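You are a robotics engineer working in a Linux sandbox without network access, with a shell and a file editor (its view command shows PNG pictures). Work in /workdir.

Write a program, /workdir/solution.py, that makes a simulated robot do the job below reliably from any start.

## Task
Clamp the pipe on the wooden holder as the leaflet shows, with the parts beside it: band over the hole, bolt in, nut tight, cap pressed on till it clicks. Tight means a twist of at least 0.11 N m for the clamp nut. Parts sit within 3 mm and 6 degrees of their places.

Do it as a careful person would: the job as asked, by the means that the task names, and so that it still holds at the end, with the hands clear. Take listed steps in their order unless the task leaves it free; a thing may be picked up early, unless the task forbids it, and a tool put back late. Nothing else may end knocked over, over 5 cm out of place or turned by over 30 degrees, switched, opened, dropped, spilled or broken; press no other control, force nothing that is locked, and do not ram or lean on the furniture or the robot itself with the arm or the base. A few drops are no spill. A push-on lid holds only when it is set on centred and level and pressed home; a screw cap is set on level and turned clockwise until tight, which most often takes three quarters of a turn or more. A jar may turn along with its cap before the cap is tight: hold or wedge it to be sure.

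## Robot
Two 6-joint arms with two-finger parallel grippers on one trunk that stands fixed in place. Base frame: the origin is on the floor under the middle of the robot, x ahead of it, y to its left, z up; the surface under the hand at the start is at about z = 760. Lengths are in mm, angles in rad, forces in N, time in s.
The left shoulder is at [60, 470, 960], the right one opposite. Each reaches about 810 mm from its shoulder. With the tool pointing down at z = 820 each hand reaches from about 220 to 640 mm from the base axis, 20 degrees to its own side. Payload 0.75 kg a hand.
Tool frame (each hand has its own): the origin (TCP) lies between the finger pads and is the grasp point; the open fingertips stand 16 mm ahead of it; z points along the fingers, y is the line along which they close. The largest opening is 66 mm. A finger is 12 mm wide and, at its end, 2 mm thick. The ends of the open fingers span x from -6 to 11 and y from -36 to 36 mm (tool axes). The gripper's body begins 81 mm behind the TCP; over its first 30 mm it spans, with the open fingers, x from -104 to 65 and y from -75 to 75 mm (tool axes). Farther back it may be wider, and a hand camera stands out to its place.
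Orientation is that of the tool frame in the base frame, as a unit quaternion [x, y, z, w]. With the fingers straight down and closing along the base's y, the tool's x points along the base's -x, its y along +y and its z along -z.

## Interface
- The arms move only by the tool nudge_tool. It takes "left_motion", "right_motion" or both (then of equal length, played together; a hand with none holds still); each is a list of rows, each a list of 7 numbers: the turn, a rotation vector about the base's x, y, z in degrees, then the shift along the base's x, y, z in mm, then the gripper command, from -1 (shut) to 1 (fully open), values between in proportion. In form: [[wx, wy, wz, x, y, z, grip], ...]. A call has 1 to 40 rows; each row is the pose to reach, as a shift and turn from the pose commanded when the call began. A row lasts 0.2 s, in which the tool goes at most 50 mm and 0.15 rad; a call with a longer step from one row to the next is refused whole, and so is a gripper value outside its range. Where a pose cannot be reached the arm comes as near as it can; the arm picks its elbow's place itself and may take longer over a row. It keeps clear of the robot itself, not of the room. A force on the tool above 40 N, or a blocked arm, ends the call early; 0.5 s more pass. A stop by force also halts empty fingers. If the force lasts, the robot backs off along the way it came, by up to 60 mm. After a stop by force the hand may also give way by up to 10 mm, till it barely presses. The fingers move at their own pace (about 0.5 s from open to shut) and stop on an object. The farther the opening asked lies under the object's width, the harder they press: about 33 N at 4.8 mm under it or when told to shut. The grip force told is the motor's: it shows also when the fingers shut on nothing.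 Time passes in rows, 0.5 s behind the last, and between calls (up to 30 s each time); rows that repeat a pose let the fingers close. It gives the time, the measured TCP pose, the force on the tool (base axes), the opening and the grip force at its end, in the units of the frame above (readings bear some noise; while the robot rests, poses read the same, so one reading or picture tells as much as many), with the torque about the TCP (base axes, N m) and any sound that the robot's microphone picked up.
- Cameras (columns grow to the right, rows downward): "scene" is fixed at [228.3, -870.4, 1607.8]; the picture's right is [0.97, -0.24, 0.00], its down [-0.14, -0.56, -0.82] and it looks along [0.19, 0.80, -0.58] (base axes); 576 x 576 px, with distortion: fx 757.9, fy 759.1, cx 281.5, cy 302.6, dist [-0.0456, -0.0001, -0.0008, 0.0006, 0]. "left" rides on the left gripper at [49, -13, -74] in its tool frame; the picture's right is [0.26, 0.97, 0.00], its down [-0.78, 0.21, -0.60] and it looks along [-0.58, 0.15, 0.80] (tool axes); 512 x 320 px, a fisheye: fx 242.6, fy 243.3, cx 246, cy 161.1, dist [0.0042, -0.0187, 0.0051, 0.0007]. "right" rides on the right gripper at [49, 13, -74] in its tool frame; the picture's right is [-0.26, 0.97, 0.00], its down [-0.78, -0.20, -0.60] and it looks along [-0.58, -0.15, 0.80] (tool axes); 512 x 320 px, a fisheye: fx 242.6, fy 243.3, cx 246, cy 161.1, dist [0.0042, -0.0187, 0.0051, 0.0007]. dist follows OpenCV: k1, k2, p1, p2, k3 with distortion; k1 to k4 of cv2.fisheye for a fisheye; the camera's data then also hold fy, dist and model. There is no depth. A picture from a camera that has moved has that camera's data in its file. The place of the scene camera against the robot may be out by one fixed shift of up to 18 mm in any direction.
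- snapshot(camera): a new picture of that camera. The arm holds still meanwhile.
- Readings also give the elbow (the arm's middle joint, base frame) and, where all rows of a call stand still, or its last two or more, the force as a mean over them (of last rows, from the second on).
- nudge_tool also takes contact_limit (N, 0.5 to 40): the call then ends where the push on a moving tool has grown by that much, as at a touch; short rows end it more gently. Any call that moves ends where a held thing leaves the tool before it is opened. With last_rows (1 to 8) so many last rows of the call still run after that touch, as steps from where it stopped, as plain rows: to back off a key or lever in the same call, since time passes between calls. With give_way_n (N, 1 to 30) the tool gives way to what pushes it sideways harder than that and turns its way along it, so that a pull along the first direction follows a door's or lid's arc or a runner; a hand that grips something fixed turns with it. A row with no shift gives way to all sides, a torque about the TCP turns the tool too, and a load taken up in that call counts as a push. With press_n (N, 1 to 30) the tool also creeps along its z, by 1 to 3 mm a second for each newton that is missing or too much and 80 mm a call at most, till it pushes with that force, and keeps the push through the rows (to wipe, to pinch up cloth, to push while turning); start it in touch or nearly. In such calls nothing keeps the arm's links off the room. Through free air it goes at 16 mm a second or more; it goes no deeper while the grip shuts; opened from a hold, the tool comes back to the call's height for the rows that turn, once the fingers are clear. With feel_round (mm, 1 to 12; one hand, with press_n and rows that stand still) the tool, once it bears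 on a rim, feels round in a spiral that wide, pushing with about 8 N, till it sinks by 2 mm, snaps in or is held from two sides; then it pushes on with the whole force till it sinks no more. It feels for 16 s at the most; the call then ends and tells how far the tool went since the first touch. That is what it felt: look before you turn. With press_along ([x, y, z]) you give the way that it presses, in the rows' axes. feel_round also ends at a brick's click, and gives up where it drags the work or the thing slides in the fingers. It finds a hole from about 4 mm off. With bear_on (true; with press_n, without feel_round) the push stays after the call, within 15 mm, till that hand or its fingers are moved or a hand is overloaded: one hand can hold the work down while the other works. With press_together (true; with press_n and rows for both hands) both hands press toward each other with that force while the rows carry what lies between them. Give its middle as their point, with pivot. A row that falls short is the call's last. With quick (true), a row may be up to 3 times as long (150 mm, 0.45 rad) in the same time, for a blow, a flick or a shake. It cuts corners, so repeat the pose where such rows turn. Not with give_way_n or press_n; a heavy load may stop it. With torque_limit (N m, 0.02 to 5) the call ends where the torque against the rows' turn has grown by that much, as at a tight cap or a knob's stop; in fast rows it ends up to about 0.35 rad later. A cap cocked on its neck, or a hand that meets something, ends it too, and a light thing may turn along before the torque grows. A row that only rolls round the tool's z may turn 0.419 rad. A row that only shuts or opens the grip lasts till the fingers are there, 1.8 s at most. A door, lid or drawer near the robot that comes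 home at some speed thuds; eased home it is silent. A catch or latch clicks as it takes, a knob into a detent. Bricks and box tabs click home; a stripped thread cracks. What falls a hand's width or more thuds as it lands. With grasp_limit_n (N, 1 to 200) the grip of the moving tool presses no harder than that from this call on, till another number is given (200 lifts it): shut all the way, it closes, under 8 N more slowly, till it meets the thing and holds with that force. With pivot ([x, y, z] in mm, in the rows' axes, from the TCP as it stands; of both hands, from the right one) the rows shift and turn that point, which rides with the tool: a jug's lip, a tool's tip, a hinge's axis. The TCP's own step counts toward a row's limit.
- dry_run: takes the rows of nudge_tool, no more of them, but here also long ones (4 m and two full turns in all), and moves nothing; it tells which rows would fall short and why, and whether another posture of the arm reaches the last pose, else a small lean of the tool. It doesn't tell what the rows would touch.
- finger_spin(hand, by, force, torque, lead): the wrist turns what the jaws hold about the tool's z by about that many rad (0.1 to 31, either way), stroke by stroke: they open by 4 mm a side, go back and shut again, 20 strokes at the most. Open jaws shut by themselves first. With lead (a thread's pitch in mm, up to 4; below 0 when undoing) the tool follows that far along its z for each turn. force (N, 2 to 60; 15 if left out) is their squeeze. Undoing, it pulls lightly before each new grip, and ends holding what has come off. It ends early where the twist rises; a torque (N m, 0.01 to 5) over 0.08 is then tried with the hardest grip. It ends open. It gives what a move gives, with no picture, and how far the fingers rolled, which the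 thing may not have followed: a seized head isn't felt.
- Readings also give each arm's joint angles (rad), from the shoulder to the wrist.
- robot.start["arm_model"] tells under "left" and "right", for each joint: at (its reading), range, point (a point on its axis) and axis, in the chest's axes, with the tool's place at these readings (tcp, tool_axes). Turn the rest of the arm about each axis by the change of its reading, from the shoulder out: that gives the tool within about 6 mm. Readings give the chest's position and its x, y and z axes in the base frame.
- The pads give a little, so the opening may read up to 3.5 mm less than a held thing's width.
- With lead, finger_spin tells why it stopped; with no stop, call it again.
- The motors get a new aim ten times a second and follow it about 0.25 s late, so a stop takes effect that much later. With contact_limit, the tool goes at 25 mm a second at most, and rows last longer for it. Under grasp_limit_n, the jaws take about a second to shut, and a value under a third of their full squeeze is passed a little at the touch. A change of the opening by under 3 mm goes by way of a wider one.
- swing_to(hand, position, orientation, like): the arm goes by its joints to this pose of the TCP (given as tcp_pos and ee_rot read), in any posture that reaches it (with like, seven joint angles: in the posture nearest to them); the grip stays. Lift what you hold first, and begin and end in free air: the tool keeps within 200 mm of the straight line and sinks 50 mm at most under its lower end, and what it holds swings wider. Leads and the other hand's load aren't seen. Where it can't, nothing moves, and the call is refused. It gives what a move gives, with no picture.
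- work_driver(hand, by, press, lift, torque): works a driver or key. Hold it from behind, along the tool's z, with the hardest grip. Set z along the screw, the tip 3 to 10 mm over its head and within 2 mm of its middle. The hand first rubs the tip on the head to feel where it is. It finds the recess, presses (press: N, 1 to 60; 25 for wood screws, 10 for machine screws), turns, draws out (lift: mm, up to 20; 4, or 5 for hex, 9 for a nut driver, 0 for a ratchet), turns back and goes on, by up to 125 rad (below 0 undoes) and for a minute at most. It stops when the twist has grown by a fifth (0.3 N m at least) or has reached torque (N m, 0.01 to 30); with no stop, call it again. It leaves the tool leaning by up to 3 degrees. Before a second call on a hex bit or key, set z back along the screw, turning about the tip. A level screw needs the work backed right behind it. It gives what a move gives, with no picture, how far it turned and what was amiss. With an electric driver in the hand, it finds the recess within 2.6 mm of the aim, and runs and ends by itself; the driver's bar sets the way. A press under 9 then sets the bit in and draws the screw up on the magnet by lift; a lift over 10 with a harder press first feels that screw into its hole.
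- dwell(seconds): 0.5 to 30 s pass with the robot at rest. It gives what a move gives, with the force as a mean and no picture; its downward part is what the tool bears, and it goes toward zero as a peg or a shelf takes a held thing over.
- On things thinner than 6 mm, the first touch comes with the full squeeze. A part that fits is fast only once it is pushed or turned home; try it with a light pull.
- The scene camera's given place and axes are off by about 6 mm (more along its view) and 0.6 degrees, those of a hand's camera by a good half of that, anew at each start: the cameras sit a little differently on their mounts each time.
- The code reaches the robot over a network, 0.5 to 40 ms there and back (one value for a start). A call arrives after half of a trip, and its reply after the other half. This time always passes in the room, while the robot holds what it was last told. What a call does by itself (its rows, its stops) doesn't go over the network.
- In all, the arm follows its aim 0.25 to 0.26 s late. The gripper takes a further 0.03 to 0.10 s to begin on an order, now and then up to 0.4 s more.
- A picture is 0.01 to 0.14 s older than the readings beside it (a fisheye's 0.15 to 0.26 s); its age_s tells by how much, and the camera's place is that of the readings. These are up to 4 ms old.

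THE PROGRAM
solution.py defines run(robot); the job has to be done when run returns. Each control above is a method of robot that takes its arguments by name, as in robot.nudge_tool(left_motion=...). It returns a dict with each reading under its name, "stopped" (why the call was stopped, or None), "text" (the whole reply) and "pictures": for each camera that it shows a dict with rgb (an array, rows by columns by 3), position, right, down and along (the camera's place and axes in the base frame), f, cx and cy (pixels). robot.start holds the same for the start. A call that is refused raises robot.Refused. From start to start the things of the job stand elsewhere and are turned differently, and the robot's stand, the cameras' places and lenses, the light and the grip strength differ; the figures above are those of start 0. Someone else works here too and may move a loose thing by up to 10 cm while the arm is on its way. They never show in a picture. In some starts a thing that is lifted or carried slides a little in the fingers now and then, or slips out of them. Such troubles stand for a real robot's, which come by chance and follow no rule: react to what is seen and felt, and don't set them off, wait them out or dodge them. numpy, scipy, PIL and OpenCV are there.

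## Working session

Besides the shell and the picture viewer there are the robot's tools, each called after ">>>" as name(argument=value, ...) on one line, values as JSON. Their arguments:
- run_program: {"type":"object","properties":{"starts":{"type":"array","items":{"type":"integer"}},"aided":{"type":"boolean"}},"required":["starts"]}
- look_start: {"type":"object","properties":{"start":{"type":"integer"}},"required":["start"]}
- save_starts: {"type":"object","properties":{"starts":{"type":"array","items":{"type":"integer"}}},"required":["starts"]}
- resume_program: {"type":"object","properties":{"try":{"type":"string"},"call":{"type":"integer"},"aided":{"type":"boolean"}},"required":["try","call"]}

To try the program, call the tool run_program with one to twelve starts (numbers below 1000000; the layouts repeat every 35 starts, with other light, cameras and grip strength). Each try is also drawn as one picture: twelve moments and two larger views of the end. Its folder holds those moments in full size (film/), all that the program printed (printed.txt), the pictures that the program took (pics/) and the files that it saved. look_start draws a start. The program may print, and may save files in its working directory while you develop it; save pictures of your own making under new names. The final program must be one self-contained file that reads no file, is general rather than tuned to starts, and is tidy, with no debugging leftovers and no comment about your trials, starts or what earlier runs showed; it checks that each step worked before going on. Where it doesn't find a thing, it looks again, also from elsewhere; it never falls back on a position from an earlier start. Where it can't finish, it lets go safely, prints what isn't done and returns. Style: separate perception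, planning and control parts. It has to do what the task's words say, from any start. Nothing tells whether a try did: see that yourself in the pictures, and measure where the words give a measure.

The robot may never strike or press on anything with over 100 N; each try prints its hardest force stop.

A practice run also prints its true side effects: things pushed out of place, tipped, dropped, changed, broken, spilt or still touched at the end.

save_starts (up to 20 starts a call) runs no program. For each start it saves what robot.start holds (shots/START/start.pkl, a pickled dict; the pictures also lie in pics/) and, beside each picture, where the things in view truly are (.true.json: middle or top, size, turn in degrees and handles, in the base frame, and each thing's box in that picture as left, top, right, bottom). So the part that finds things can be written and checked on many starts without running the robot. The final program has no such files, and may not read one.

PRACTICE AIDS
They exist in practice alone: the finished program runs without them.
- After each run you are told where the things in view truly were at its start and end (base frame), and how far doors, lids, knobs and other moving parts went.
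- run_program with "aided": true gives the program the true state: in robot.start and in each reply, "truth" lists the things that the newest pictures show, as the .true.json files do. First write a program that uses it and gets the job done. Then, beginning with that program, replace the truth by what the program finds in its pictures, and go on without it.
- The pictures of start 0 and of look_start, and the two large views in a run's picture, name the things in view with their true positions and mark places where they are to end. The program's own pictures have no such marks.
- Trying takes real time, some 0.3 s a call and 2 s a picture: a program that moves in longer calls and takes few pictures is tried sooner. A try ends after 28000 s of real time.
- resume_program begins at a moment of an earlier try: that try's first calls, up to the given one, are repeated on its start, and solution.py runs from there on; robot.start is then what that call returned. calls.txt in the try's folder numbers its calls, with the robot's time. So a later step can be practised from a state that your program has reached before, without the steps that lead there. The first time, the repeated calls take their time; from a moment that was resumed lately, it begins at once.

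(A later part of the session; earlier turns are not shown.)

```bash
cd /workdir && cat src/m_scout.py; cat hooks.py; cat sm.sh tl.sh; cat tmp/m3.py; cat tmp/ed1.py
```

```text
# ======================================================================================
# Control: moving the cameras to find things
# ======================================================================================

ON_HOLDER = {'band': 0.28, 'bolt': 0.2, 'nut': 0.21, 'cap': 0.28}   # the least support of a part there


def nearest_first(point, handicap=lambda side: 0):
    return sorted(SIDES, key=lambda side: np.linalg.norm(SHOULDERS[side] - point) + handicap(side))


class Scout:
    """Finds the things of the job, and finds them again when they are gone."""

    def __init__(self, hands):
        self.hands, self.belief, self.eyes = hands, hands.belief, hands.eyes
        self.shunned = {name: [] for name in LOOSE}   # places that proved wrong

    def on_holder(self, *point):
        return apply(self.belief.at('holder'), point)

    def picture_of(self, point, distance, sides=None, slant=0.0, **way):
        """A picture of a point from the nearer arm, the other one being out of the way."""
        hands = self.hands
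        for side in sides or nearest_first(point):
            hands.planner.booked = {s: [] for s in SIDES}
            hands.park(other_side(side))
            if hands.view(side, point, distance, bearing=easy_bearing(side, point) + slant, **way):
                return self.eyes.picture(side)
        return None

    def find_holder(self):
        pictures = [self.eyes.picture(side, self.hands.robot.start['pictures'][side]) for side in SIDES]
        further = (self.picture_of(np.array([x, y, TABLE_Z]), 330, slant=slant, dip=50, over=170)
                   for x, slant in ((500, 0), (540, 25), (460, -25)) for y in (120, -20, 260))
        for picture in filter(None, itertools.chain(pictures, further)):
            self.eyes.find_holder(picture)
            if 'holder' in self.belief.known:
                self.eyes.find_leaflet(picture)
                if self.confirm_holder():
                    return
        raise Lost('the holder was not found')

    def confirm_holder(self):
        """Looks at the holder from several sides, which also tells the errors of both arms."""
        belief, seen = self.belief, 0
        for side, slants in (('left', (20, -30)), ('right', (25, -15))):
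            for slant, dip in zip(slants, (50, 38)):
                picture = self.picture_of(self.on_holder(-20, -20, 40), 210, [side], slant, dip=dip, over=90)
                seen += bool(picture and self.eyes.see(picture, 'holder', 0.3))
                if picture and 'leaflet' in belief.known:
                    self.eyes.see(picture, 'leaflet', 0.38)
                elif picture:
                    self.eyes.find_leaflet(picture)
        if seen < 2:
            belief.drop('holder')
            belief.drop('leaflet')
        return seen >= 2

    def find_leaflet(self):
        for y, slant in ((60, 0), (0, -15), (120, 15)):
            if 'leaflet' not in self.belief.known:
                picture = self.picture_of(self.on_holder(130, y, 70), 370, None, slant, dip=28, over=150)
                if picture:
                    self.eyes.find_leaflet(picture)

    def sweep(self, survey, views):
        """Takes pictures until each open place of a survey is in so many of them."""
        points = survey.open_places()
        for _ in range(4 * views):
            lack = np.maximum(views - survey.views_of(points), 0)
            if (lack > 0).mean() < 0.06 and lack.max(initial=0) < views:
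                return
            near = np.linalg.norm(points[:, None] - points, axis=2) < 130
            weights = near[(near @ lack ** 2).argmax()] * lack
            target = weights @ points / weights.sum()
            slant = (0, 30, -30)[len(survey.pictures) % 3]
            sides = nearest_first(target, lambda side: 3000 * survey.glare(side))
            picture = self.picture_of(target, 215, sides, slant, dip=62, over=100)
            if picture:
                self.eyes.see(picture, 'holder', 0.33)
                survey.add(picture)
            else:
                points = points[np.linalg.norm(points - target, axis=1) > 60]

    def rounds(self, near=None):
        """Surveys round a place, of the board, and of the whole table, each with ever more views.

        With each come the number of views and the worth that a find needs in it.
        """
        regions = [((self.on_holder(-30, -95, 0), (190, 290)), ((2, 0.52), (3, 0.47), (5, 0.4)))]
        if near is not None:
            regions[:0] = [((near, (140, 140)), ((2, 0.52), (3, 0.48))),
                           ((self.on_holder(-13, 20, 0), (70, 150), True), ((3, 0.52),))]
        for region, demands in regions:
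            survey = Survey(self.belief, *region)
            for views, least in demands:
                self.sweep(survey, views)
                yield survey, views, least

    def pick_out(self, survey, names, views, least):
        """Takes in the standing parts that a survey shows well enough; of look-alikes, the surest first."""
        def find(name):
            return survey.find(name, ways=slice(0, 1), count=2 * views)

        found = {name: find(name) for name in names if name not in self.belief.known}
        while found:
            name = max(found, key=lambda name: found[name][0])
            worth, at = found.pop(name)
            if worth < least:
                return
            self.eyes.on_table(name, at, 4, 8)
            for other, (worth, there) in found.items():
                if worth > least and np.linalg.norm(there[:2, 3] - at[:2, 3]) < 35:
                    found[other] = find(other)

    def look_round(self):
        self.find_holder()
        self.find_leaflet()
        for survey, views, least in self.rounds():
            for group in (('band',), ('cap',), ('socket', 'bolt', 'nut')):
                self.pick_out(survey, group, views, least)
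            if self.belief.known.issuperset(LOOSE):
                break
        self.hands.chooser.bare = survey.bare_wood()

    def inspect(self, name, newly_found=False):
        """Looks closely at a part, from more sides while in doubt; tells how surely it is there, 1 being sure."""
        belief, eyes, shares, votes = self.belief, self.eyes, [], 0.0
        wanted = {'bolt': 3, 'nut': 2, 'cap': 3 if newly_found else 1}.get(name, 1)
        for slant, order in ((0, 1), (40, 1), (-40, 1), (0, -1)):
            point = belief.at(name)[:3, 3] + 6 * Z
            picture = self.picture_of(point, 145, nearest_first(point)[::order], slant, dip=50, over=45)
            if picture is None:
                continue
            if name == 'nut' and belief.at(name)[2, 2] > 0.9:
                eyes.find_flats(picture)
            sure = self.hands.sure(name)
            shares.append(eyes.see(picture, name, FAINT * sure) / sure)
            if shares.count(0) > 1:
                return 0.0
            if name == 'cap' and newly_found and shares[-1]:
                votes += eyes.mouth_vote(picture)
            if len(shares) >= wanted and max(shares) > 1 and min(shares) > CLEAR:
                break
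        if votes < 0:
            belief.reframe('cap', pose(CAP_SIDE * Z) @ spin(Y, np.pi))
        return max(shares, default=1) if all(share > CLEAR for share in shares) else np.mean(sorted(shares)[-3:])

    def shun(self, name):
        """What was taken for a part is something else."""
        self.shunned[name].append(self.belief.at(name)[:2, 3])
        self.belief.drop(name)

    def locate(self, name):
        """Makes sure of a loose part's place. The longer it is searched for, the fainter it may show."""
        belief, tried, doubtful = self.belief, [], [(0.0, None)]

        def is_sure(newly_found):
            share = self.inspect(name, newly_found)
            if share < 1:
                doubtful.append((share, belief.at(name, 'holder')))
                belief.drop(name)
            return share >= 1

        if name in belief.known and is_sure(False):
            return
        near = belief.at(name)[:3, 3] if name in belief.slots else None
        for number, (survey, views, least) in enumerate(self.rounds(near)):
            for _ in range(2):
                worth, at = survey.find(name, self.shunned[name] + tried, count=2 * views)
                if worth < least - 0.06:
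                    break
                tried.append(at[:2, 3])
                self.eyes.on_table(name, at, 4, 8)
                if is_sure(True):
                    return
            share, place = max(doubtful, key=lambda find: find[0])
            if share > 0.85 - 0.07 * number:
                self.eyes.on_table(name, belief.at('holder') @ place, 2, 4)
                return
        self.shunned[name] = []
        raise Lost(f'the {name} was not found')

    def review(self, names):
        """Looks at the holder from several sides; tells for each part whether it is on it."""
        supports, bolt_xs = {name: [] for name in ON_HOLDER if name in names}, []
        for slant in (0, 35, -35) if names else ():
            picture = self.picture_of(self.on_holder(-25, -25, 55), 160, None, slant, dip=55, over=70)
            if picture and self.eyes.see(picture, 'holder'):
                for name, found in supports.items():
                    found.append(self.eyes.find_mounted([picture], name))
                if 'bolt' in names:
                    bolt_xs.append(self.belief.at('bolt', 'holder')[0, 3])
        if bolt_xs:
            self.eyes.bolt_in_slot(np.median(bolt_xs))
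        return {name: np.median(found) > ON_HOLDER[name] for name, found in supports.items() if found}
# ---------------- dev hooks ----------------
import pickle as _pk, copy as _copy, time as _time, json as _json, traceback as _tb, resource as _res
np.set_printoptions(precision=2,suppress=True,linewidth=200)
import builtins as _bi
_logf=open('log.txt','w');_picf=open('pics.stream','wb');_callf=open('calls.stream','wb')
def print(*a,**k): _bi.print(*a,**k,file=_logf); _logf.flush()
def _dump(f,x): _pk.dump(x,f);f.flush()
_CAP=1200
class _Cap(Exception): pass
_D=dict(grip={},truth={},fresh=set(),calls=0,wall={},H=None,t0=_time.time(),lay=None,moved={})
_NAMES=dict(band='steel band clamp',bolt='short carriage bolt',nut='clamp nut',cap='white end cap',socket='tall socket',leaflet='clamp leaflet')
_BACK={v:k for k,v in _NAMES.items()}
def _v(v,f='%.1f'): return '('+' '.join(f%x for x in v)+')'
def _tw(t): d=twist_of(t); return _v(d[:3])+_v(d[3:]/DEG)
def _slim(rep): return {a:b for a,b in rep.items() if a not in('pictures','truth','text')}
class _Robot:
    def __init__(s,r):
        _dump(_callf,('start',{},_slim(r.start),0)); s._r=r; s.start=r.start; s.Refused=r.Refused; s._note(r.start)
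        if 'nut' in _D['truth']:
            HT=_json.load(open('/workdir/holder_true.json'))
            for k in HT:
                tt=[t for c in('scene','left','right') for t in _json.load(open(f'/workdir/shots/{k}/pics/000_{c}.true.json'))['things'] if t['name']=='clamp nut']
                if np.allclose(tt[0]['centre'],_D['truth']['nut']['centre'],atol=1.5): _D['lay']=int(k);_D['H']=np.r_[HT[k][:2],760];print('LAYOUT',k,HT[k][:2])
    def _note(s,rep):
        if rep.get('truth') is not None: _D['fresh']=set()
        for t in rep.get('truth',[]) or []:
            n=_BACK.get(t['name'],t['name']);o=_D['truth'].get(n);B=_D.get('B')
            if o and B and np.linalg.norm(np.subtract(o['centre'],t['centre']))>8 and n not in _D['grip'] and B.parents.get(n)=='holder' and n not in B.mounted: print('  MOVED',n,o['centre'],'->',t['centre'],t['yaw'],t['tilt'],'at #%d'%_D['calls'])
            _D['truth'][n]=t;_D['fresh'].add(n)
            if B and B.parents.get(n) not in SIDES: _D['grip'].pop(n,None)
    def __getattr__(s,k):
        f=getattr(s._r,k)
        def g(**kw):
            if _D['calls']>=_CAP: raise _Cap()
            _D['calls']+=1;t=_time.time()
            rep=f(**kw); t=_time.time()-t; s._note(rep); _dump(_callf,(k,kw,_slim(rep),t))
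            w=_D['wall'].setdefault(k,[0,0]);w[0]+=1;w[1]+=t
            head=' '.join(l for l in rep['text'].split('\n') if not l.startswith(('time_s','left_','right_','chest')) and 'joints allow a turn' not in l and 'stops so far' not in l)
            if k!='snapshot' and (rep['stopped'] or head): print('  #%d %s: %s'%(_D['calls'],k,head[:200].replace('\n',' ')))
            return rep
        return g
_MID=dict(band=(-16,0,0),bolt=(0,0,15),nut=(0,0,4.15),cap=(0,0,13.5),socket=(0,0,32),leaflet=(0,0,94))
def _state(B,n):
    h=B.at(n,'holder');c=apply(h,_MID[n]);x=_v(h[:3,3])
    x+=' r%.1f y%.0f'%(roll_of(h),yaw_of(h)/DEG) if n=='band' else ' t%.0f y%.0f'%(np.arccos(np.clip(h[2,2],-1,1))/DEG,yaw_of(h)/DEG)
    if n in _D['fresh'] and _D['H'] is not None:
        t=_D['truth'][n];x+=' E'+_v(c-(t['centre']-_D['H']))+' T t%d y%d'%(t['tilt'],t['yaw']+90*(n in('band','nut','leaflet')))
    if B.parents[n] in SIDES and n in _D['grip']: x+=' slip'+_v(twist_of(inverse(_D['grip'][n])@B.at(n,B.parents[n]))*[1,1,1,57,57,57],'%.0f')
    return x
def _lean(B): return dict(B.__dict__,cov=None)
_pic0=Eyes.picture
def _picture(self,side,data=None):
    _D['B']=self.belief
    data=data or self.robot.snapshot(camera=side)['pictures'][side]
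    p=_pic0(self,side,data); p.no=_D['calls']; p.key=(p.no,side); p.fits={}
    _dump(_picf,dict(kind='pic',key=p.key,no=p.no,side=side,data=dict(data,rgb=cv2.imencode('.png',np.asarray(data['rgb']))[1]),gap=self.arms[side].gap,gaps={s:a.gap for s,a in self.arms.items()},holding={s:a.holding for s,a in self.arms.items()},before=self.belief.__dict__,truth={k:_D['truth'][k] for k in _D['fresh']},H=_D['H'],where=[f.name for f in _tb.extract_stack()[-9:-1]]))
    return p
Eyes.picture=_picture
_fit0=Eyes.fit
def _fit(self,picture,name,*a,**k):
    f=_fit0(self,picture,name,*a,**k); picture.fits[name]=f; return f
Eyes.fit=_fit
_see0=Eyes.see
def _see(self,picture,name,*a,**k):
    pre=self.belief.at(name,picture.camera); ok=_see0(self,picture,name,*a,**k); f=picture.fits[name]
    d=twist_of(inverse(pre)@self.belief.at(name,picture.camera));B=self.belief
    if name!='holder' or not ok or np.linalg.norm(d[:3])>2.5: print('  #%d %s %s %s %.2f n%d d%.1f/%.0f %s'%(picture.no,picture.side[0],name,'ok' if ok else 'NO',f.support,f.count,np.linalg.norm(d[:3]),np.linalg.norm(d[3:])/DEG,'' if name=='holder' else _state(B,name)))
    _dump(_picf,dict(kind='see',key=picture.key,name=name,fit=f.__dict__,after=_lean(B))); return ok
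Eyes.see=_see
_hang0=Belief.hang
def _hang(self,name,parent):
    _hang0(self,name,parent)
    if parent in SIDES: _D['grip'][name]=self.at(name,parent)
Belief.hang=_hang
def _wrap(cls,k,show,before=None):
    f=getattr(cls,k)
    def g(self,*a,**kw):
        if before: print('%s #%d t%.0f'%(before(self,*a,**kw),_D['calls'],_time.time()-_D['t0']))
        n=_D['calls'];r=f(self,*a,**kw);t=show and show(self,r,_D['calls']-n,*a,**kw)
        if t: print('  #%d %s %s'%(_D['calls'],k,t))
        return r
    setattr(cls,k,g)
def _F(s): return ' F'+_v(s.reply[s.side+'_contact_force'],'%.0f')
def _err(s,goal):
    m=s.miss(np.reshape(goal,(-1,4,4))[-1])
    return _v(-m[:3])+_v(-m[3:]/DEG)+_F(s)
def _tip(s): return _v(apply(s.belief.at(s.side,'holder'),(0,0,TIP_Z)))
_wrap(Arm,'settle',lambda s,r,n,goal,*a,**k:'%s %s n%d q2 %.2f %s'%(s.side[0],r,n,s.q[2],_err(s,goal)) if n>0 else '')
_wrap(Arm,'step',lambda s,r,n,goal,*a,**k:'%s %s tip%s'%(s.side[0],_err(s,goal),_tip(s)) if k.get('rest') or len(a)>3 else '')
_wrap(Arm,'line',lambda s,r,n,goal,*a,**k:'%s %s tip%s'%(s.side[0],_err(s,goal),_tip(s)) if k.get('touching') or (s.holding and (a[:1] or [20])[0]<=6) else '')
_wrap(Arm,'set_gap',lambda s,r,n,gap,*a,**k:'%s %.1f f %.1f'%(s.side[0],r,s.reply[s.side+'_finger_force']) if gap==0 or abs(r-gap)>2 else '')
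_wrap(Arm,'roll',lambda s,r,n,a,*b,**k:'%.0f %s q5 %.3f lag %.0f M %.2f gap %.1f tip%s'%(a/DEG,r,s.q[5],1000*s.lead[5],s.twist,s.gap,_tip(s))+_F(s))
_wrap(Arm,'push',lambda s,r,n,f,*a,**k:'%s%s tip%s lead%s'%(_v(f,'%.0f'),_F(s),_tip(s),_v(s.lead*1000,'%.0f')))
_wrap(Survey,'find',lambda s,r,n,name,*a,**k:'%s %.2f %s n%d'%(name,r[0],None if r[1] is None else (_v((s.belief.at(None,'holder')@r[1])[:3,3],'%.0f'),'T',name in _D['truth'] and _D['H'] is not None and _v(_D['truth'][name]['centre']-_D['H'],'%.0f')),len(s.pictures)))
_wrap(Chooser,'plan',lambda s,r,n,name,*a,**k:'%s %s'%(name,r and (r[0],GRASPS[name].index(r[1]),r[3] is not None and _v((s.belief.at(None,'holder')@r[3])[:3,3],'%.0f'))))
_wrap(Scout,'review',lambda s,r,n,*a,**k:str(r))
_wrap(Scout,'inspect',lambda s,r,n,*a,**k:'%.2f'%r)
_wrap(Eyes,'mouth_vote',lambda s,r,n,*a,**k:'%.3f'%r)
for _c,_ks in ((Job,'fit_band fit_bolt fit_nut fit_cap free_hands take_stock slip_on shove_band hook_band carry_band seat_bolt start_nut press_cap reach_for_nut square_neck'),(Scout,'look_round locate inspect'),(Hands,'pick put_down lay_aside'),(Spanner,'tighten wrench true_up centre'),(Fitting,'leave back_out')):
    for _k in _ks.split():
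        _wrap(_c,_k,None,lambda s,*a,_k=_k,**k:_k.upper()+' '+' '.join(x for x in a if isinstance(x,str)))
_go0=Hands.go
def _go(self,side,goal):
    arm=self.arms[side];drops=_D.setdefault('drops',_json.load(open('/workdir/drops.json')).get(str(_D['lay']),{}))
    how=drops.pop(arm.holding,None) if arm.holding else None
    if how is not None:
        print('DROP',arm.holding,how,'#%d'%_D['calls'])
        if isinstance(how,list):
            B=self.belief;path=self.planner.route(side,pose(apply(B.at('holder'),how)-(goal@B.at(arm.holding,side))[:3,3])@goal);k=len(path)
        else:
            path=self.planner.route(side,goal);k=max(1,int(len(path)*how))
        arm.follow(path[:k]);arm.grip=float(2*(arm.gap+12)/66-1);arm.follow(path[k-1:k+3]);arm.set_gap(0,3)
    _go0(self,side,goal)
Hands.go=_go
_run0=run
def run(robot):
    try: _run0(_Robot(robot))
    except _Cap: print('CAPPED')
    except Exception: print(_tb.format_exc());raise
    finally:
        print('END calls',_D['calls'],'wall %.0f cpu %.0f mem %.0f'%(_time.time()-_D['t0'],_time.process_time(),_res.getrusage(0).ru_maxrss/1024),{k:(v[0],round(v[1])) for k,v in _D['wall'].items()})
#!/bin/bash
# sm.sh run : summary of all starts of a run
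for d in /workdir/runs/$1_start*; do echo "== $(basename $d) $(grep LAYOUT $d/log.txt) $(grep -E '^FIT_' $d/log.txt | awk '{printf "%s%s ",substr($1,5,2),$2}')"; grep -E "Setback|END|Not done|CAPPED|MOVED|Trace|review.*False|limit at|blocked" $d/log.txt | cut -c1-${W:-110}; done
#!/bin/bash
# tl.sh run first last : log between call numbers, without plain successful looks
awk -v a=$2 -v b=$3 '{ if (match($0,/#[0-9]+/)) n=substr($0,RSTART+1,RLENGTH-1)+0; if (n>=a && n<=b) print }' /workdir/runs/$1/log.txt | cut -c1-${W:-150}
from show import *
out=[]
for run in sorted(sum([glob.glob('runs/%s_start*'%n) for n in sys.argv[1:]],[])):
    if not os.path.exists(run+'/pics.stream'): continue
    R=loadrun(run,lambda r:r['no']<=330)
    s=run[5:]
    for side in SIDES:
        rr=[r for r in R if r['side']==side];M0=nominal_mount(side)
        op=[r for r in rr if r['gap']>20 and not r['holding'][side]]
        op=op[::max(1,len(op)//8)]
        T=[];S=[]
        for r in op:
            f=locate(Picture(r['data']),finger_edges(r['gap']),inverse(M0),carried(M0,spread(2.8,0.35)),tries=1200,keep=2)
            S.append(f.support)
            if f.support>0.5:T.append(apply(f.at,(3.5,0,TIP_Z)))
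        T=np.array(T);r=[r for r in rr if r['no']<=200][-1]
        e=apply(r['before'].at(side+' camera',side),np.median(T,0))-(3.5,0,TIP_Z);out.append(e)
        s+='  %s sup %.2f..%.2f sd %s true tip in believed tool %s'%(side[0],min(S),max(S),T.std(0).round(1),e.round(1))
    print(s,flush=True)
print(np.mean(out,0),np.std(out,0))
import re
def sub(f,a,b,n=1):
    p='/workdir/src/'+f;s=open(p).read()
    assert s.count(a)>=1,(f,a)
    assert n==0 or s.count(a)==n,(f,a,s.count(a))
    open(p,'w').write(s.replace(a,b))
def cut(f,a,b,new=''):
    """replace from the start of a up to (not including) b; b None = end of file"""
    p='/workdir/src/'+f;s=open(p).read()
    assert s.count(a)==1,(f,a,s.count(a))
    i=s.index(a);j=len(s) if b is None else s.index(b,i+1)
    open(p,'w').write(s[:i]+new+s[j:])
```

```bash
cd /workdir && grep -n "^def \|^class \|    def " src/b_fit.py; sed -n '/^class Fit/,/^def scan/p' src/b_fit.py | head -150; cat show.py | head -60
```

```text
9:def along_line(a, b, step):
14:class Hull:
19:    def __init__(self, points):
23:    def hides(self, points, eye, margin):
32:class Prism(Hull):
35:    def __init__(self, outline, z0, z1, at=None, kind=PLAIN, step=4.0, weight=1.0, skip=()):
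53:    def edges(self, eye):
63:def box(x, y, z, **style):
67:class Cylinder:
70:    def __init__(self, radius, z0, z1, at=None, kind=PLAIN, step=4.0, weight=1.0,
76:    def edges(self, eye):
100:    def hides(self, points, eye, margin):
115:class Stroke:
118:    def __init__(self, corners, normal, kind=PLAIN, step=2.0, weight=1.0):
124:    def edges(self, eye):
128:    def hides(self, points, eye, margin):
132:class Edges:
135:    def __init__(self, solids, eye, others=()):
151:    def keep(self, chosen):
161:class Picture:
166:    def __init__(self, data):
187:    def project(self, p):
200:    def index(self, pixels):
205:    def shows(self, pixels):
208:    def sample(self, image, pixels):
215:    def forget_maps(self):
218:    def edge_maps(self, kind, reach):
244:def contrast(size, lighter, greyer, kind):
253:class Fit:
256:    def __init__(self, at, info, pull, support, count):
262:def linearise(picture, edges, at):
276:def edge_scores(picture, edges, pixels, normals, reach):
291:def search(picture, solids, at, cov, others=(), tries=2500, keep=3):
320:def edge_candidates(picture, edges, pixels, normals, reach):
338:def refine(picture, solids, at, prior, cov, others=()):
366:def locate(picture, solids, prior, cov, others=(), **how):
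370:    def merit(fit):
378:def scan(picture, solids, at, shifts, others=()):
388:def seen_from(at, others):
393:def best_fits(picture, solids, guesses, cov, others=(), keep=2):
class Fit:
    """Where a thing stands in a camera's frame, and how well the picture bears that out."""

    def __init__(self, at, info, pull, support, count):
        self.at, self.info, self.pull = at, info, pull
        self.support, self.count = support, count
        self.merit = (support - 0.2) * count ** 0.5


def linearise(picture, edges, at):
    """Pixels, outward pixel normals, and how the pixels move with the thing's own motion."""
    rot = at[:3, :3]
    p = apply(at, edges.points)
    pixels = picture.project(p)
    by_shift = np.stack([(picture.project(p + 0.05 * axis) - pixels) / 0.05 for axis in rot.T], -1)
    by_turn = np.cross(edges.points[:, None], by_shift)
    tangent = np.einsum('nij,nj->ni', by_shift, edges.tangents)
    normals = unit(tangent[:, ::-1] * (1, -1))
    outward = np.einsum('nij,nj,ni->n', by_shift, edges.outward, normals)
    return pixels, normals * np.where(outward < 0, -1, 1)[:, None], \
        np.concatenate([by_shift, by_turn], -1)


def edge_scores(picture, edges, pixels, normals, reach):
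    """The mean edge response for each of many placings of the same edge points."""
    bins = np.round(np.arctan2(normals[..., 1], normals[..., 0]) / (2 * np.pi)
                    * picture.DIRECTIONS).astype(int) % picture.DIRECTIONS
    rows, cols = picture.index(pixels)
    flat = rows * picture.usable.shape[1] + cols
    response = np.zeros(flat.shape, np.float32)
    for kind in np.unique(edges.kinds):
        i = edges.kinds == kind
        response[:, i] = picture.edge_maps(kind, reach).take(
            flat[:, i] + bins[i] * picture.usable.size)
    response[picture.usable.take(flat) == 0] = 50 + 6 * reach
    return response @ edges.weights / edges.weights.sum() / 255


def search(picture, solids, at, cov, others=(), tries=2500, keep=3):
    """The few (score, pose) within the given uncertainty that best suit the picture's edges."""
    edges = Edges(solids, inverse(at)[:3, 3], others)
    if len(edges.points) < 4:
        return [(0.0, at)]
    rng = np.random.default_rng(0)
    edges.keep(rng.permutation(len(edges.points))[:160])
    pixels, normals, motion = linearise(picture, edges, at)
    root = np.linalg.cholesky(cov + 1e-12 * np.eye(6))
    motion = (motion @ root).reshape(-1, 6)
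    size = np.sqrt((motion ** 2).sum() / len(pixels))
    guesses = 1.2 * rng.standard_normal((tries, 6))
    guesses[0] = 0
    _, gains, axes = np.linalg.svd(motion / np.sqrt(len(pixels)), full_matrices=False)
    for reach in [r for r in (6, 3) if r < size / 2] + [1, 1]:
        moved = np.float32(pixels + (guesses @ motion.T).reshape(len(guesses), -1, 2))
        scores = edge_scores(picture, edges, moved, normals, reach) - 0.004 * (guesses ** 2).sum(1)
        order = np.argsort(-scores)[:40]
        best = guesses[order]
        width = np.minimum(0.5, 0.6 * reach / gains)
        guesses = np.vstack([best, np.repeat(best, 30, 0)
                             + (rng.standard_normal((1200, 6)) * width) @ axes])
    chosen = []
    for score, guess in zip(scores[order], best):
        if all(np.linalg.norm(gains * (axes @ (guess - c))) > 2.5 for _, c in chosen):
            chosen.append((score, guess))
    return [(score, at @ twist_pose(root @ c)) for score, c in chosen[:keep]]


def edge_candidates(picture, edges, pixels, normals, reach):
    """Offsets along each normal at which the picture has an edge, and their strengths."""
    steps = np.arange(-reach - 1, reach + 1.01, 0.5)
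    line = pixels[:, None] + steps[:, None] * normals[:, None]
    side = (normals[:, ::-1] * (1, -1))[:, None]
    profile = sum(picture.sample(picture.features, line + s * side) for s in (-1, 0, 1)) / 3
    change = profile[:, 3:] - profile[:, :-3]
    strength = np.zeros(change.shape[:2])
    for kind in np.unique(edges.kinds):
        c = change[edges.kinds == kind]
        strength[edges.kinds == kind] = contrast(np.linalg.norm(c, axis=-1), c[..., 0], c[..., 1], kind)
    before, here, after = strength[:, :-2], strength[:, 1:-1], strength[:, 2:]
    peak = (here >= before) & (here > after) & (here > 0.012)
    offsets = steps[2:-3] + 0.25 + 0.25 * (after - before) / np.maximum(
        2 * here - before - after, 1e-6) * peak
    return offsets, peak * here / (here + 0.05)


def refine(picture, solids, at, prior, cov, others=()):
    """Robust least squares of the edge offsets, starting from at and held by the prior."""
    weight_of_prior = np.linalg.inv(cov + 1e-12 * np.eye(6))
    fit = Fit(prior, np.zeros((6, 6)), np.zeros(6), 0.0, 0)
    for widths in ((2.5, 2.0, 1.5), (1.2, 1.0, 0.8), (0.7, 0.7, 0.7)):
        edges = Edges(solids, inverse(at)[:3, 3], others)
        edges.keep(picture.shows(picture.project(apply(at, edges.points))))
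        if len(edges.points) < 6:
            return fit
        pixels, normals, motion = linearise(picture, edges, at)
        rate = np.einsum('ni,nij->nj', normals, motion)
        offsets, strength = edge_candidates(picture, edges, pixels, normals, 5)
        away = twist_of(inverse(prior) @ at)
        step, each = np.zeros(6), np.arange(len(pixels))
        for width in widths:
            miss = offsets - (rate @ step)[:, None]
            belief = strength / (1 + (miss / (1.6 * width)) ** 2) ** 2
            best = belief.argmax(1)
            weights = belief[each, best] * edges.weights / 0.8
            info = rate.T @ (rate * weights[:, None])
            pull = rate.T @ (weights * offsets[each, best])
            step = np.linalg.solve(info + weight_of_prior, pull - weight_of_prior @ away)
        at = at @ twist_pose(step)
        support = belief[each, best] @ edges.weights / edges.weights.sum()
        fit = Fit(at, info, pull - info @ step, support, len(pixels))
    return fit


def locate(picture, solids, prior, cov, others=(), **how):
    """The best fit of the solids near a prior pose; cov is in the thing's own frame."""
    weight_of_prior = np.linalg.inv(cov + 1e-12 * np.eye(6))

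    def merit(fit):
        away = twist_of(inverse(prior) @ fit.at)
        return fit.merit - 0.03 * away @ weight_of_prior @ away

    return max((refine(picture, solids, at, prior, cov, others)
                for _, at in search(picture, solids, prior, cov, others, **how)), key=merit)


def scan(picture, solids, at, shifts, others=()):
"""python3 show.py rundir [first last | n1,n2] [scale] [zoom name]"""
from dev import *
import sys
def stream(f):
    with open(f,'rb') as h:
        while True:
            try: yield pickle.load(h)
            except (EOFError,pickle.UnpicklingError): return
def loadrun(d,keep=lambda r:True):
    if os.path.exists(d+'/pics.stream'):
        R={}
        for x in stream(d+'/pics.stream'):
            if x['kind']=='pic':
                if keep(x): x['data']['rgb']=cv2.imdecode(x['data']['rgb'],1);x['after']=x['before'];x['fits']={};R[x['key']]=x
            elif x['key'] in R: r=R[x['key']];r['after']=x['after'];r['fits'][x['name']]=x['fit']
        R=list(R.values())
    else: R=pickle.load(open(d+'/pics.pkl','rb'))
    for r in R:
        for k in('before','after'):
            b=Belief();b.__dict__.update(r[k]);r[k]=b
            if b.cov is None: b.cov=np.zeros((6*len(b.slots),)*2)
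    return R
def recpic(r):
    p=Picture(r['data']);p.camera=r['side']+' camera';mask_fingers(p,r['before'].at(p.camera,r['side']),r['gap']);return p
def items(r,names=None,which='after'):
    B=r[which];cam=r['side']+' camera';N=[n for n in SHAPES if n in B.known]
    return [(SHAPES[n],B.at(n,cam),[(B.at(o,n),SHAPES[o]) for o in N if o!=n],(0,0,255) if n!='holder' else (255,0,0)) for n in (names or r['fits']) if n in N]
if __name__=='__main__':
    R=loadrun(sys.argv[1]);sel=sys.argv[2];zoom=sys.argv[3] if len(sys.argv)>3 else None
    if '-' in sel: a,b=map(int,sel.split('-'));R=[r for r in R if a<=r['no']<=b]
    else: R=[r for r in R if r['no'] in list(map(int,sel.split(',')))]
    ims=[];raw=os.environ.get('RAW');sc=float(os.environ.get('SC',3 if zoom else 1))
    for r in R:
        p=recpic(r);it=[] if raw else items(r)
        if zoom:
            c=p.project(apply(r['after'].at(zoom.split(':')[0],p.camera),eval(zoom.split(':')[1]) if ':' in zoom else [0,0,0]))
            ims.append(draw(p,it,sc,c,(400,320),'%d %s'%(r['no'],r['side'])))
        else: ims.append(draw(p,it,sc,label='%d %s'%(r['no'],r['side'])))
    sheet(ims,min(len(ims),int(os.environ.get('COLS',4 if zoom else 3))))
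```

```bash
cd /workdir && grep -n "FIT_BOLT\|SHOVE\|HOOK\|Setback" runs/030_start148/log.txt | head -8; W=170 ./tl.sh 030_start148 95 150 | head -90
```

```text
38:Setback: the band slipped out of the fingers.
80:FIT_BOLT  #109 t275
126:Setback: the bolt slipped out of the fingers.
136:FIT_BOLT  #184 t412
171:SHOVE_BAND  #245 t563
209:HOOK_BAND  #270 t615
242:Setback: the band has fallen off the block.
275:FIT_BOLT  #335 t762
  #95 l band ok 0.30 n230 d0.2/0 (-1.5 -125.6 63.2) r0.9 y-1 E(-0.2 -1.5 0.4) T t15 y-1 slip(0 -1 1 3 3 -1)
  #96 line r (0.5 -0.6 -1.4)(-0.2 0.1 0.2) F(2 2 4) tip(0.5 -123.0 44.8)
  #97 r band ok 0.36 n158 d1.4/2 (-1.5 -101.4 48.2) r-0.4 y-1 E(-0.2 -1.4 -0.9) T t2 y0 slip(-1 -1 1 4 2 -1)
  #98 l band ok 0.32 n233 d0.6/2 (-1.1 -101.2 48.5) r0.2 y-1 E(0.2 -1.3 -0.4) T t2 y0 slip(-0 -1 2 3 3 -1)
  #99 line r (-0.4 1.9 -0.9)(-0.2 -0.3 0.3) F(-8 -10 -0) tip(-0.6 -74.1 44.4)
  #100 r band ok 0.36 n151 d1.0/2 (-1.8 -53.0 48.2) r-0.1 y-1 E(-0.5 -0.9 -1.8) T t1 y0 slip(-0 -2 2 4 2 -1)
  #101 l band ok 0.30 n220 d1.0/1 (-1.5 -52.9 49.1) r-0.5 y-1 E(-0.2 -0.9 -1.1) T t1 y0 slip(-0 -1 2 4 2 -1)
  #102 line r (-0.1 0.3 -1.5)(0.3 -0.3 -0.1) F(-9 -14 -0) tip(-0.4 -21.8 43.6)
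  #103 r band ok 0.34 n158 d0.8/1 (-1.5 0.6 48.4) r1.3 y-1 E(-0.2 -0.3 -1.3) T t1 y0 slip(-0 -1 2 4 2 -0)
  #104 l band ok 0.31 n215 d0.8/1 (-1.2 0.3 48.9) r1.8 y-1 E(0.1 -0.8 -0.6) T t1 y0 slip(-0 -1 2 4 3 -0)
LEAVE  #104 t268
  #108 r band ok 0.32 n194 d0.6/3 (0.2 1.0 49.3) r-2.4 y-0 E(1.5 -0.3 0.7) T t5 y0
  #109 l band ok 0.30 n222 d0.3/1 (0.2 0.8 49.4) r-3.6 y0 E(1.5 -0.5 0.4) T t5 y0
FIT_BOLT  #109 t275
LOCATE bolt #109 t275
INSPECT bolt #109 t275
  #112 l bolt ok 0.47 n69 d0.9/31 (-92.3 -45.3 0.5) t0 y34 E(1.0 0.4 0.5) T t0 y40
  #114 l bolt ok 0.48 n68 d0.9/1 (-92.6 -45.2 0.6) t0 y35 E(0.8 0.5 0.6) T t0 y40
  #116 l bolt ok 0.46 n68 d0.7/4 (-92.7 -44.9 0.6) t0 y39 E(0.7 0.8 0.6) T t0 y40
  #116 inspect 1.30
  #116 plan bolt ('left', 0, False)
PICK left bolt #116 t296
  #119 l bolt ok 0.38 n68 d0.8/0 (-92.7 -45.1 0.6) t0 y-51 E(0.7 0.7 0.6) T t0 y40
  #121 l bolt ok 0.38 n68 d0.7/0 (-92.7 -44.9 0.6) t0 y-51 E(0.7 0.8 0.6) T t0 y40
  #124 l bolt ok 0.45 n68 d0.1/0 (-92.7 -44.9 0.6) t0 y-51 E(0.7 0.8 0.6) T t0 y40
  #125 step l (0.4 -1.0 1.3)(-0.1 0.2 -0.0) F(-1 2 3) tip(-90.6 -47.8 26.7)
  #127 settle l True n2 q2 1.03 (-1.1 1.0 0.5)(0.3 0.5 -0.0) F(-2 3 -2)
  #128 set_gap l 0.2 f 19.0
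LOCATE bolt #130 t314
INSPECT bolt #130 t314
  #133 l bolt ok 0.49 n69 d0.6/0 (-92.7 -44.8 0.6) t0 y-51 E(0.7 0.9 0.6) T t0 y40
  #135 l bolt ok 0.48 n69 d0.6/0 (-92.8 -44.9 0.6) t0 y-51 E(0.6 0.9 0.6) T t0 y40
  #137 l bolt ok 0.45 n68 d0.6/0 (-92.7 -44.9 0.6) t0 y-51 E(0.6 0.8 0.6) T t0 y40
  #137 inspect 1.33
  #137 plan bolt ('left', 0, False)
PICK left bolt #137 t326
  #140 l bolt ok 0.38 n68 d0.7/0 (-92.8 -44.9 0.6) t0 y-51 E(0.6 0.8 0.6) T t0 y40
  #142 l bolt ok 0.39 n68 d0.5/0 (-92.8 -44.9 0.7) t0 y-51 E(0.6 0.8 0.7) T t0 y40
  #145 l bolt ok 0.38 n66 d2.0/0 (-92.7 -45.1 0.7) t0 y-51 E(0.7 0.7 0.7) T t0 y40
  #147 settle l True n2 q2 1.01 (-1.5 -0.1 -2.0)(0.0 0.7 -0.0) F(-2 2 -1)
  #148 step l (-2.3 1.1 -1.5)(0.5 1.0 -0.0) F(-8 10 2) tip(-93.3 -45.8 24.0)
  #150 settle l True n2 q2 1.01 (-1.3 0.7 -0.2)(0.4 0.7 -0.1) F(-4 6 -0)
```

```bash
cd /workdir && W=150 ./tl.sh 030_start148 228 275 | grep -v " band ok" | head -60
```

```text
  #228 l bolt ok 0.47 n69 d0.5/0 (-95.4 32.8 0.7) t0 y-11 E(0.9 0.5 0.7) T t0 y81
  #228 inspect 1.27
  #228 plan bolt ('left', 0, False)
PICK left bolt #228 t520
  #231 l bolt ok 0.48 n68 d0.9/1 (-95.5 32.7 0.7) t0 y-12 E(0.9 0.4 0.7) T t0 y81
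  #233 l bolt ok 0.48 n68 d0.5/0 (-95.5 32.7 0.7) t0 y-12 E(0.8 0.4 0.7) T t0 y81
  #236 l bolt ok 0.44 n66 d0.7/0 (-95.5 32.7 0.8) t0 y-12 E(0.9 0.4 0.8) T t0 y81
  #237 settle l True n1 q2 1.46 (-1.1 -0.2 0.0)(-0.1 0.1 -0.6) F(-3 4 2)
  #238 step l (-2.2 1.6 -0.9)(0.5 0.5 -0.4) F(-5 6 2) tip(-95.2 33.9 24.7)
  #239 settle l True n1 q2 1.45 (-0.9 1.0 0.6)(0.5 0.2 -0.6) F(-2 3 -0)
  #240 set_gap l 7.8 f 23.7
  #242 l bolt ok 0.49 n33 d1.0/3 (-95.2 33.1 35.9) t3 y-12 E(0.4 -0.1 0.8) T t1 y86 slip(0 1 -0 0 -3 -0)
  #244 l bolt ok 0.47 n34 d0.2/1 (-42.6 27.9 82.5) t1 y90 E(1.5 -0.4 1.5) T t3 y-172 slip(0 1 -0 -0 -3 -0)
SHOVE_BAND  #245 t563
  #246 line l (-0.8 -0.4 0.0)(-0.2 -0.0 -0.4) F(1 -2 3) tip(-41.8 30.5 69.9)
  #247 l bolt ok 0.47 n34 d0.4/1 (-41.8 28.0 45.4) t1 y90 E(1.6 -0.3 1.4) T t3 y-172 slip(0 1 0 1 -3 -0)
  #248 r bolt ok 0.42 n59 d1.1/1 (-41.9 28.1 44.3) t1 y90 E(1.4 -0.0 0.3) T t3 y-172 slip(0 1 -1 0 -3 -0)
  #249 settle l True n1 q2 1.29 (-0.8 0.6 0.0)(-0.3 0.1 -0.5) F(1 -0 -1)
  #250 line l (0.9 1.9 0.2)(-0.1 -0.2 -0.6) F(-8 11 1) tip(-40.1 -9.3 68.7)
  #251 l bolt NO 0.22 n28 d0.0/0 (-39.9 -11.8 43.3) t0 y89 E(1.4 -10.0 -1.7) T t38 y-172 slip(0 1 -1 0 -3 -0)
  #252 r bolt NO 0.20 n62 d0.0/0 (-39.9 -11.8 43.3) t0 y89 E(1.4 -10.0 -1.7) T t38 y-172 slip(0 1 -1 0 -3 -0)
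  #251 l bolt NO 0.22 n27 d0.0/0 (-39.9 -11.8 43.3) t0 y89 E(1.4 -10.0 -1.7) T t38 y-172 slip(0 1 -1 0 -3 -0)
  #252 r bolt ok 0.36 n60 d6.1/5 (-42.6 -9.9 48.4) t5 y89 E(-0.9 -9.4 3.4) T t38 y-172 slip(2 4 4 2 -8 -0)
  #253 step l (0.6 1.7 -0.7)(-0.3 0.2 -0.5) F(-4 6 3) tip(-40.4 -28.3 62.8)
  #254 step l (0.7 -0.4 -0.1)(-1.2 0.2 -0.3) F(8 -7 -1) tip(-40.8 -31.9 63.3)
  #255 step l (0.3 -0.8 -1.4)(-0.4 0.2 -0.5) F(5 -5 -1) tip(-41.2 -28.4 62.1)
  #256 step l (0.9 0.2 -1.3)(-1.2 -0.1 -0.2) F(4 -4 -0) tip(-39.8 -31.2 62.1)
  #257 l bolt NO 0.27 n16 d0.0/0 (-40.0 -33.4 41.5) t1 y90 E(1.3 -14.4 -2.5) T t68 y-176 slip(2 1 4 0 -8 -0)
  #258 r bolt ok 0.27 n64 d4.2/6 (-39.5 -30.2 38.8) t7 y90 E(2.3 -9.7 -5.3) T t68 y-176 slip(6 1 2 2 -2 -0)
  #259 step l (-0.6 3.1 -0.6)(-2.4 -1.6 -0.1) F(-9 12 -1) tip(-41.6 -38.9 64.8)
  #260 step l (-1.6 1.8 -2.1)(-3.4 -1.5 -0.3) F(3 -4 -2) tip(-42.7 -42.3 63.3)
  #261 step l (-1.0 0.9 0.6)(-1.4 -0.9 -0.6) F(-9 12 0) tip(-41.5 -39.3 66.0)
  #262 step l (-1.4 2.3 -0.8)(-2.2 -0.8 -0.4) F(-4 5 -2) tip(-42.0 -41.7 64.7)
  #263 l bolt NO 0.28 n9 d0.0/0 (-41.4 -38.1 42.2) t2 y90 E(1.7 -7.8 -5.8) T t73 y-178 slip(6 1 2 0 -2 -0)
  #264 r bolt ok 0.28 n60 d1.1/2 (-41.1 -38.7 41.3) t2 y90 E(2.5 -8.5 -6.7) T t73 y-178 slip(5 1 2 2 -2 -0)
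  #265 step l (-0.9 1.1 -3.2)(-2.6 -0.9 -0.4) F(-1 0 -2) tip(-41.9 -42.8 62.9)
  #266 step l (0.1 -0.6 2.2)(-3.2 -1.4 -0.4) F(10 -13 -3) tip(-40.5 -44.6 68.3)
  #267 step l (-1.1 0.7 -0.5)(-2.5 -1.0 -0.4) F(4 -6 -1) tip(-42.6 -41.3 65.6)
  #268 step l (-0.5 1.4 -0.1)(-3.3 -1.5 -0.4) F(-3 5 -1) tip(-41.0 -44.2 66.0)
  #269 l bolt NO 0.33 n15 d0.0/0 (-40.3 -42.2 42.9) t4 y90 E(1.6 -8.7 -7.1) T t72 y-177 slip(5 1 2 0 -2 -0)
  #270 r bolt ok 0.25 n59 d0.8/1 (-40.1 -42.7 42.4) t4 y90 E(2.0 -9.1 -7.7) T t72 y-177 slip(5 1 1 1 -2 -0)
HOOK_BAND  #270 t615
  #271 line l (-1.1 -1.5 0.5)(-0.3 -0.4 -0.8) F(9 -10 -2) tip(-67.1 -16.1 68.2)
  #272 line l (-1.9 -0.5 -0.5)(-0.0 -0.1 -0.5) F(-7 8 1) tip(-62.9 -43.1 53.3)
  #273 l bolt NO 0.21 n27 d0.0/0 (-64.0 -40.7 29.4) t0 y89 E(0.3 -9.0 -6.6) T t71 y-177 slip(5 1 1 0 -2 -0)
  #274 r bolt NO 0.14 n65 d0.0/0 (-64.0 -40.7 29.4) t0 y89 E(0.3 -9.0 -6.6) T t71 y-177 slip(5 1 1 0 -2 -0)
  #273 l bolt NO 0.27 n24 d0.0/0 (-64.0 -40.7 29.4) t0 y89 E(0.3 -9.0 -6.6) T t71 y-177 slip(5 1 1 0 -2 -0)
  #274 r bolt NO 0.21 n70 d0.0/0 (-64.0 -40.7 29.4) t0 y89 E(0.3 -9.0 -6.6) T t71 y-177 slip(5 1 1 0 -2 -0)
```

```bash
cd /workdir && sed -n '/^def scan/,$p' src/b_fit.py; cat dev.py | head -50; cat py; cat build.py
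```

```text
def scan(picture, solids, at, shifts, others=()):
    """How well the solids suit a picture at a pose moved by each of some shifts."""
    edges = Edges(solids, inverse(at)[:3, 3], others)
    if len(edges.points) < 4:
        return np.zeros(len(shifts))
    pixels = np.float32(picture.project(apply(at, edges.points) + shifts[:, None]))
    scores = edge_scores(picture, edges, pixels, linearise(picture, edges, at)[1], 1)
    return (scores - 0.35) * edges.weights.sum() ** 0.5


def seen_from(at, others):
    """The (pose, solids) of other things, carried into the frame of a thing at this pose."""
    return [(inverse(at) @ place, solids) for place, solids in others]


def best_fits(picture, solids, guesses, cov, others=(), keep=2):
    """Fits from the most promising of many guessed poses, best first; others as the camera has them."""
    found = sorted((search(picture, solids, at, cov, seen_from(at, others), 1500, 1)[0] for at in guesses),
                   key=lambda f: -f[0])
    fits = [locate(picture, solids, at, cov / 16 + spread(0.5, 0.5), seen_from(at, others), tries=500, keep=1)
            for _, at in found[:keep]]
    return sorted(fits, key=lambda fit: -fit.merit)
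import glob,json,pickle,os,time
_src=''.join(open(f).read() for f in sorted(glob.glob('/workdir/src/[a-z]_*.py')))
exec(compile(_src,'/workdir/tmp/all.py','exec'))
open('/workdir/tmp/all.py','w').write(_src)
np.set_printoptions(precision=2,suppress=True,linewidth=200)
def loadpic(f):
    j=json.load(open(f+'.json')); j['rgb']=cv2.imread(f+'.png')[...,::-1].copy(); return j
def draw(pic,items,sc=3,crop=None,size=None,label='',rot=True):
    """items: (solids, at, others[, colour])"""
    im=cv2.resize(pic.rgb[...,::-1].copy(),None,fx=sc,fy=sc,interpolation=cv2.INTER_CUBIC);allp=[]
    for it in items:
        e=Edges(it[0],inverse(it[1])[:3,3],it[2]);px=pic.project(apply(it[1],e.points));ok=pic.shows(px);allp.append(px)
        for p,o in zip(px,ok):
            cv2.circle(im,tuple(int(v) for v in ((p+.5)*sc-.5)*16),int(16*1.0),(it[3] if len(it)>3 else (0,0,255)) if o else (120,120,0),-1,cv2.LINE_AA,4)
    if crop is not None:
        c=np.vstack(allp[:1]).mean(0) if crop is True else crop
        im=cv2.getRectSubPix(im,(int(size[0]),int(size[1])),tuple(float(v) for v in np.round((np.array(c)+.5)*sc)+.5))
    if rot: im=im[::-1,::-1].copy()
    cv2.putText(im,label,(3,14),0,0.5,(0,0,0),3);cv2.putText(im,label,(3,14),0,0.5,(0,255,255),1)
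    return im
def sheet(ims,cols,out='/workdir/tmp/a.png'):
    ims=list(ims)
    while len(ims)%cols: ims.append(ims[0]*0)
    cv2.imwrite(out,np.vstack([np.hstack(ims[i:i+cols]) for i in range(0,len(ims),cols)]))
def calibrate_geometry(make,g,free,data,iters=4,verbose=True):
    """data: list of dict(pic,at,prior,cov,others,args); make(g,*args)->solids"""
    for it in range(iters):
        H=np.eye(len(free))*0.3;b=np.zeros(len(free));sup=[]
        for d in data:
            args=d.get('args',());S=make(g,*args);oth=d.get('others',())
            f=refine(d['pic'],S,d['at'],d['prior'],d['cov'],oth);d['at']=f.at;d['fit']=f;sup.append(f.support)
            eye=inverse(f.at)[:3,3];e=Edges(S,eye,oth);e.keep(d['pic'].shows(d['pic'].project(apply(f.at,e.points))))
            px,n,mo=linearise(d['pic'],e,f.at);rate=np.einsum('ni,nij->nj',n,mo)
            off,st=edge_candidates(d['pic'],e,px,n,5);bel=st/(1+(off/(2.5 if it<iters-2 else 1.3))**2)**2;k=bel.argmax(1);i=np.arange(len(k));w=bel[i,k]*e.weights;r=off[i,k]
            J=[]
            for name in free:
                g2=dict(g);g2[name]+=0.002;S2=make(g2,*args)
                P=np.vstack([x[0] for s in S2 if s.weight for x in s.edges(eye)]);P0=np.vstack([x[0] for s in S if s.weight for x in s.edges(eye)])
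                if len(P)!=len(P0): J.append(np.zeros(len(px)));continue
                idx=np.abs(e.points[:,None]-P0[None]).sum(2).argmin(1) if name==free[0] or 'idx' not in d else d['idx'];d['idx']=idx
                J.append(np.einsum('ni,ni->n',d['pic'].project(apply(f.at,P[idx]))-px,n)/0.002)
            d.pop('idx',None)
            J=np.array(J).T;Wp=np.linalg.inv(d['cov']);away=twist_of(inverse(d['prior'])@f.at)
            A=rate.T@(rate*w[:,None])+Wp;B=rate.T@(J*w[:,None]);a=rate.T@(w*r)-Wp@away
            H+=J.T@(J*w[:,None])-B.T@np.linalg.solve(A,B);b+=J.T@(w*r)-B.T@np.linalg.solve(A,a)
        s=np.linalg.solve(H,b)
        for n_,v in zip(free,s): g[n_]+=float(v)
        if verbose: print(it,'sup %.3f'%np.mean(sup),'step %.2f'%np.abs(s).max())
    print(' '.join('%s=%.2f(%.2f)'%(n_,g[n_],v) for n_,v in zip(free,np.sqrt(np.diag(np.linalg.inv(H))))))
    return g
#!/bin/bash
export OMP_NUM_THREADS=1 PYTHONPATH=$PYTHONPATH:/workdir
exec python3 "$@"
import glob,sys
src=''.join(open(f).read() for f in sorted(glob.glob('/workdir/src/[a-z]_*.py')))
for f in sys.argv[1:]: src+='\n\n'+open(f).read()
open('/workdir/solution.py','w').write(src)
compile(src,'solution.py','exec')
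```

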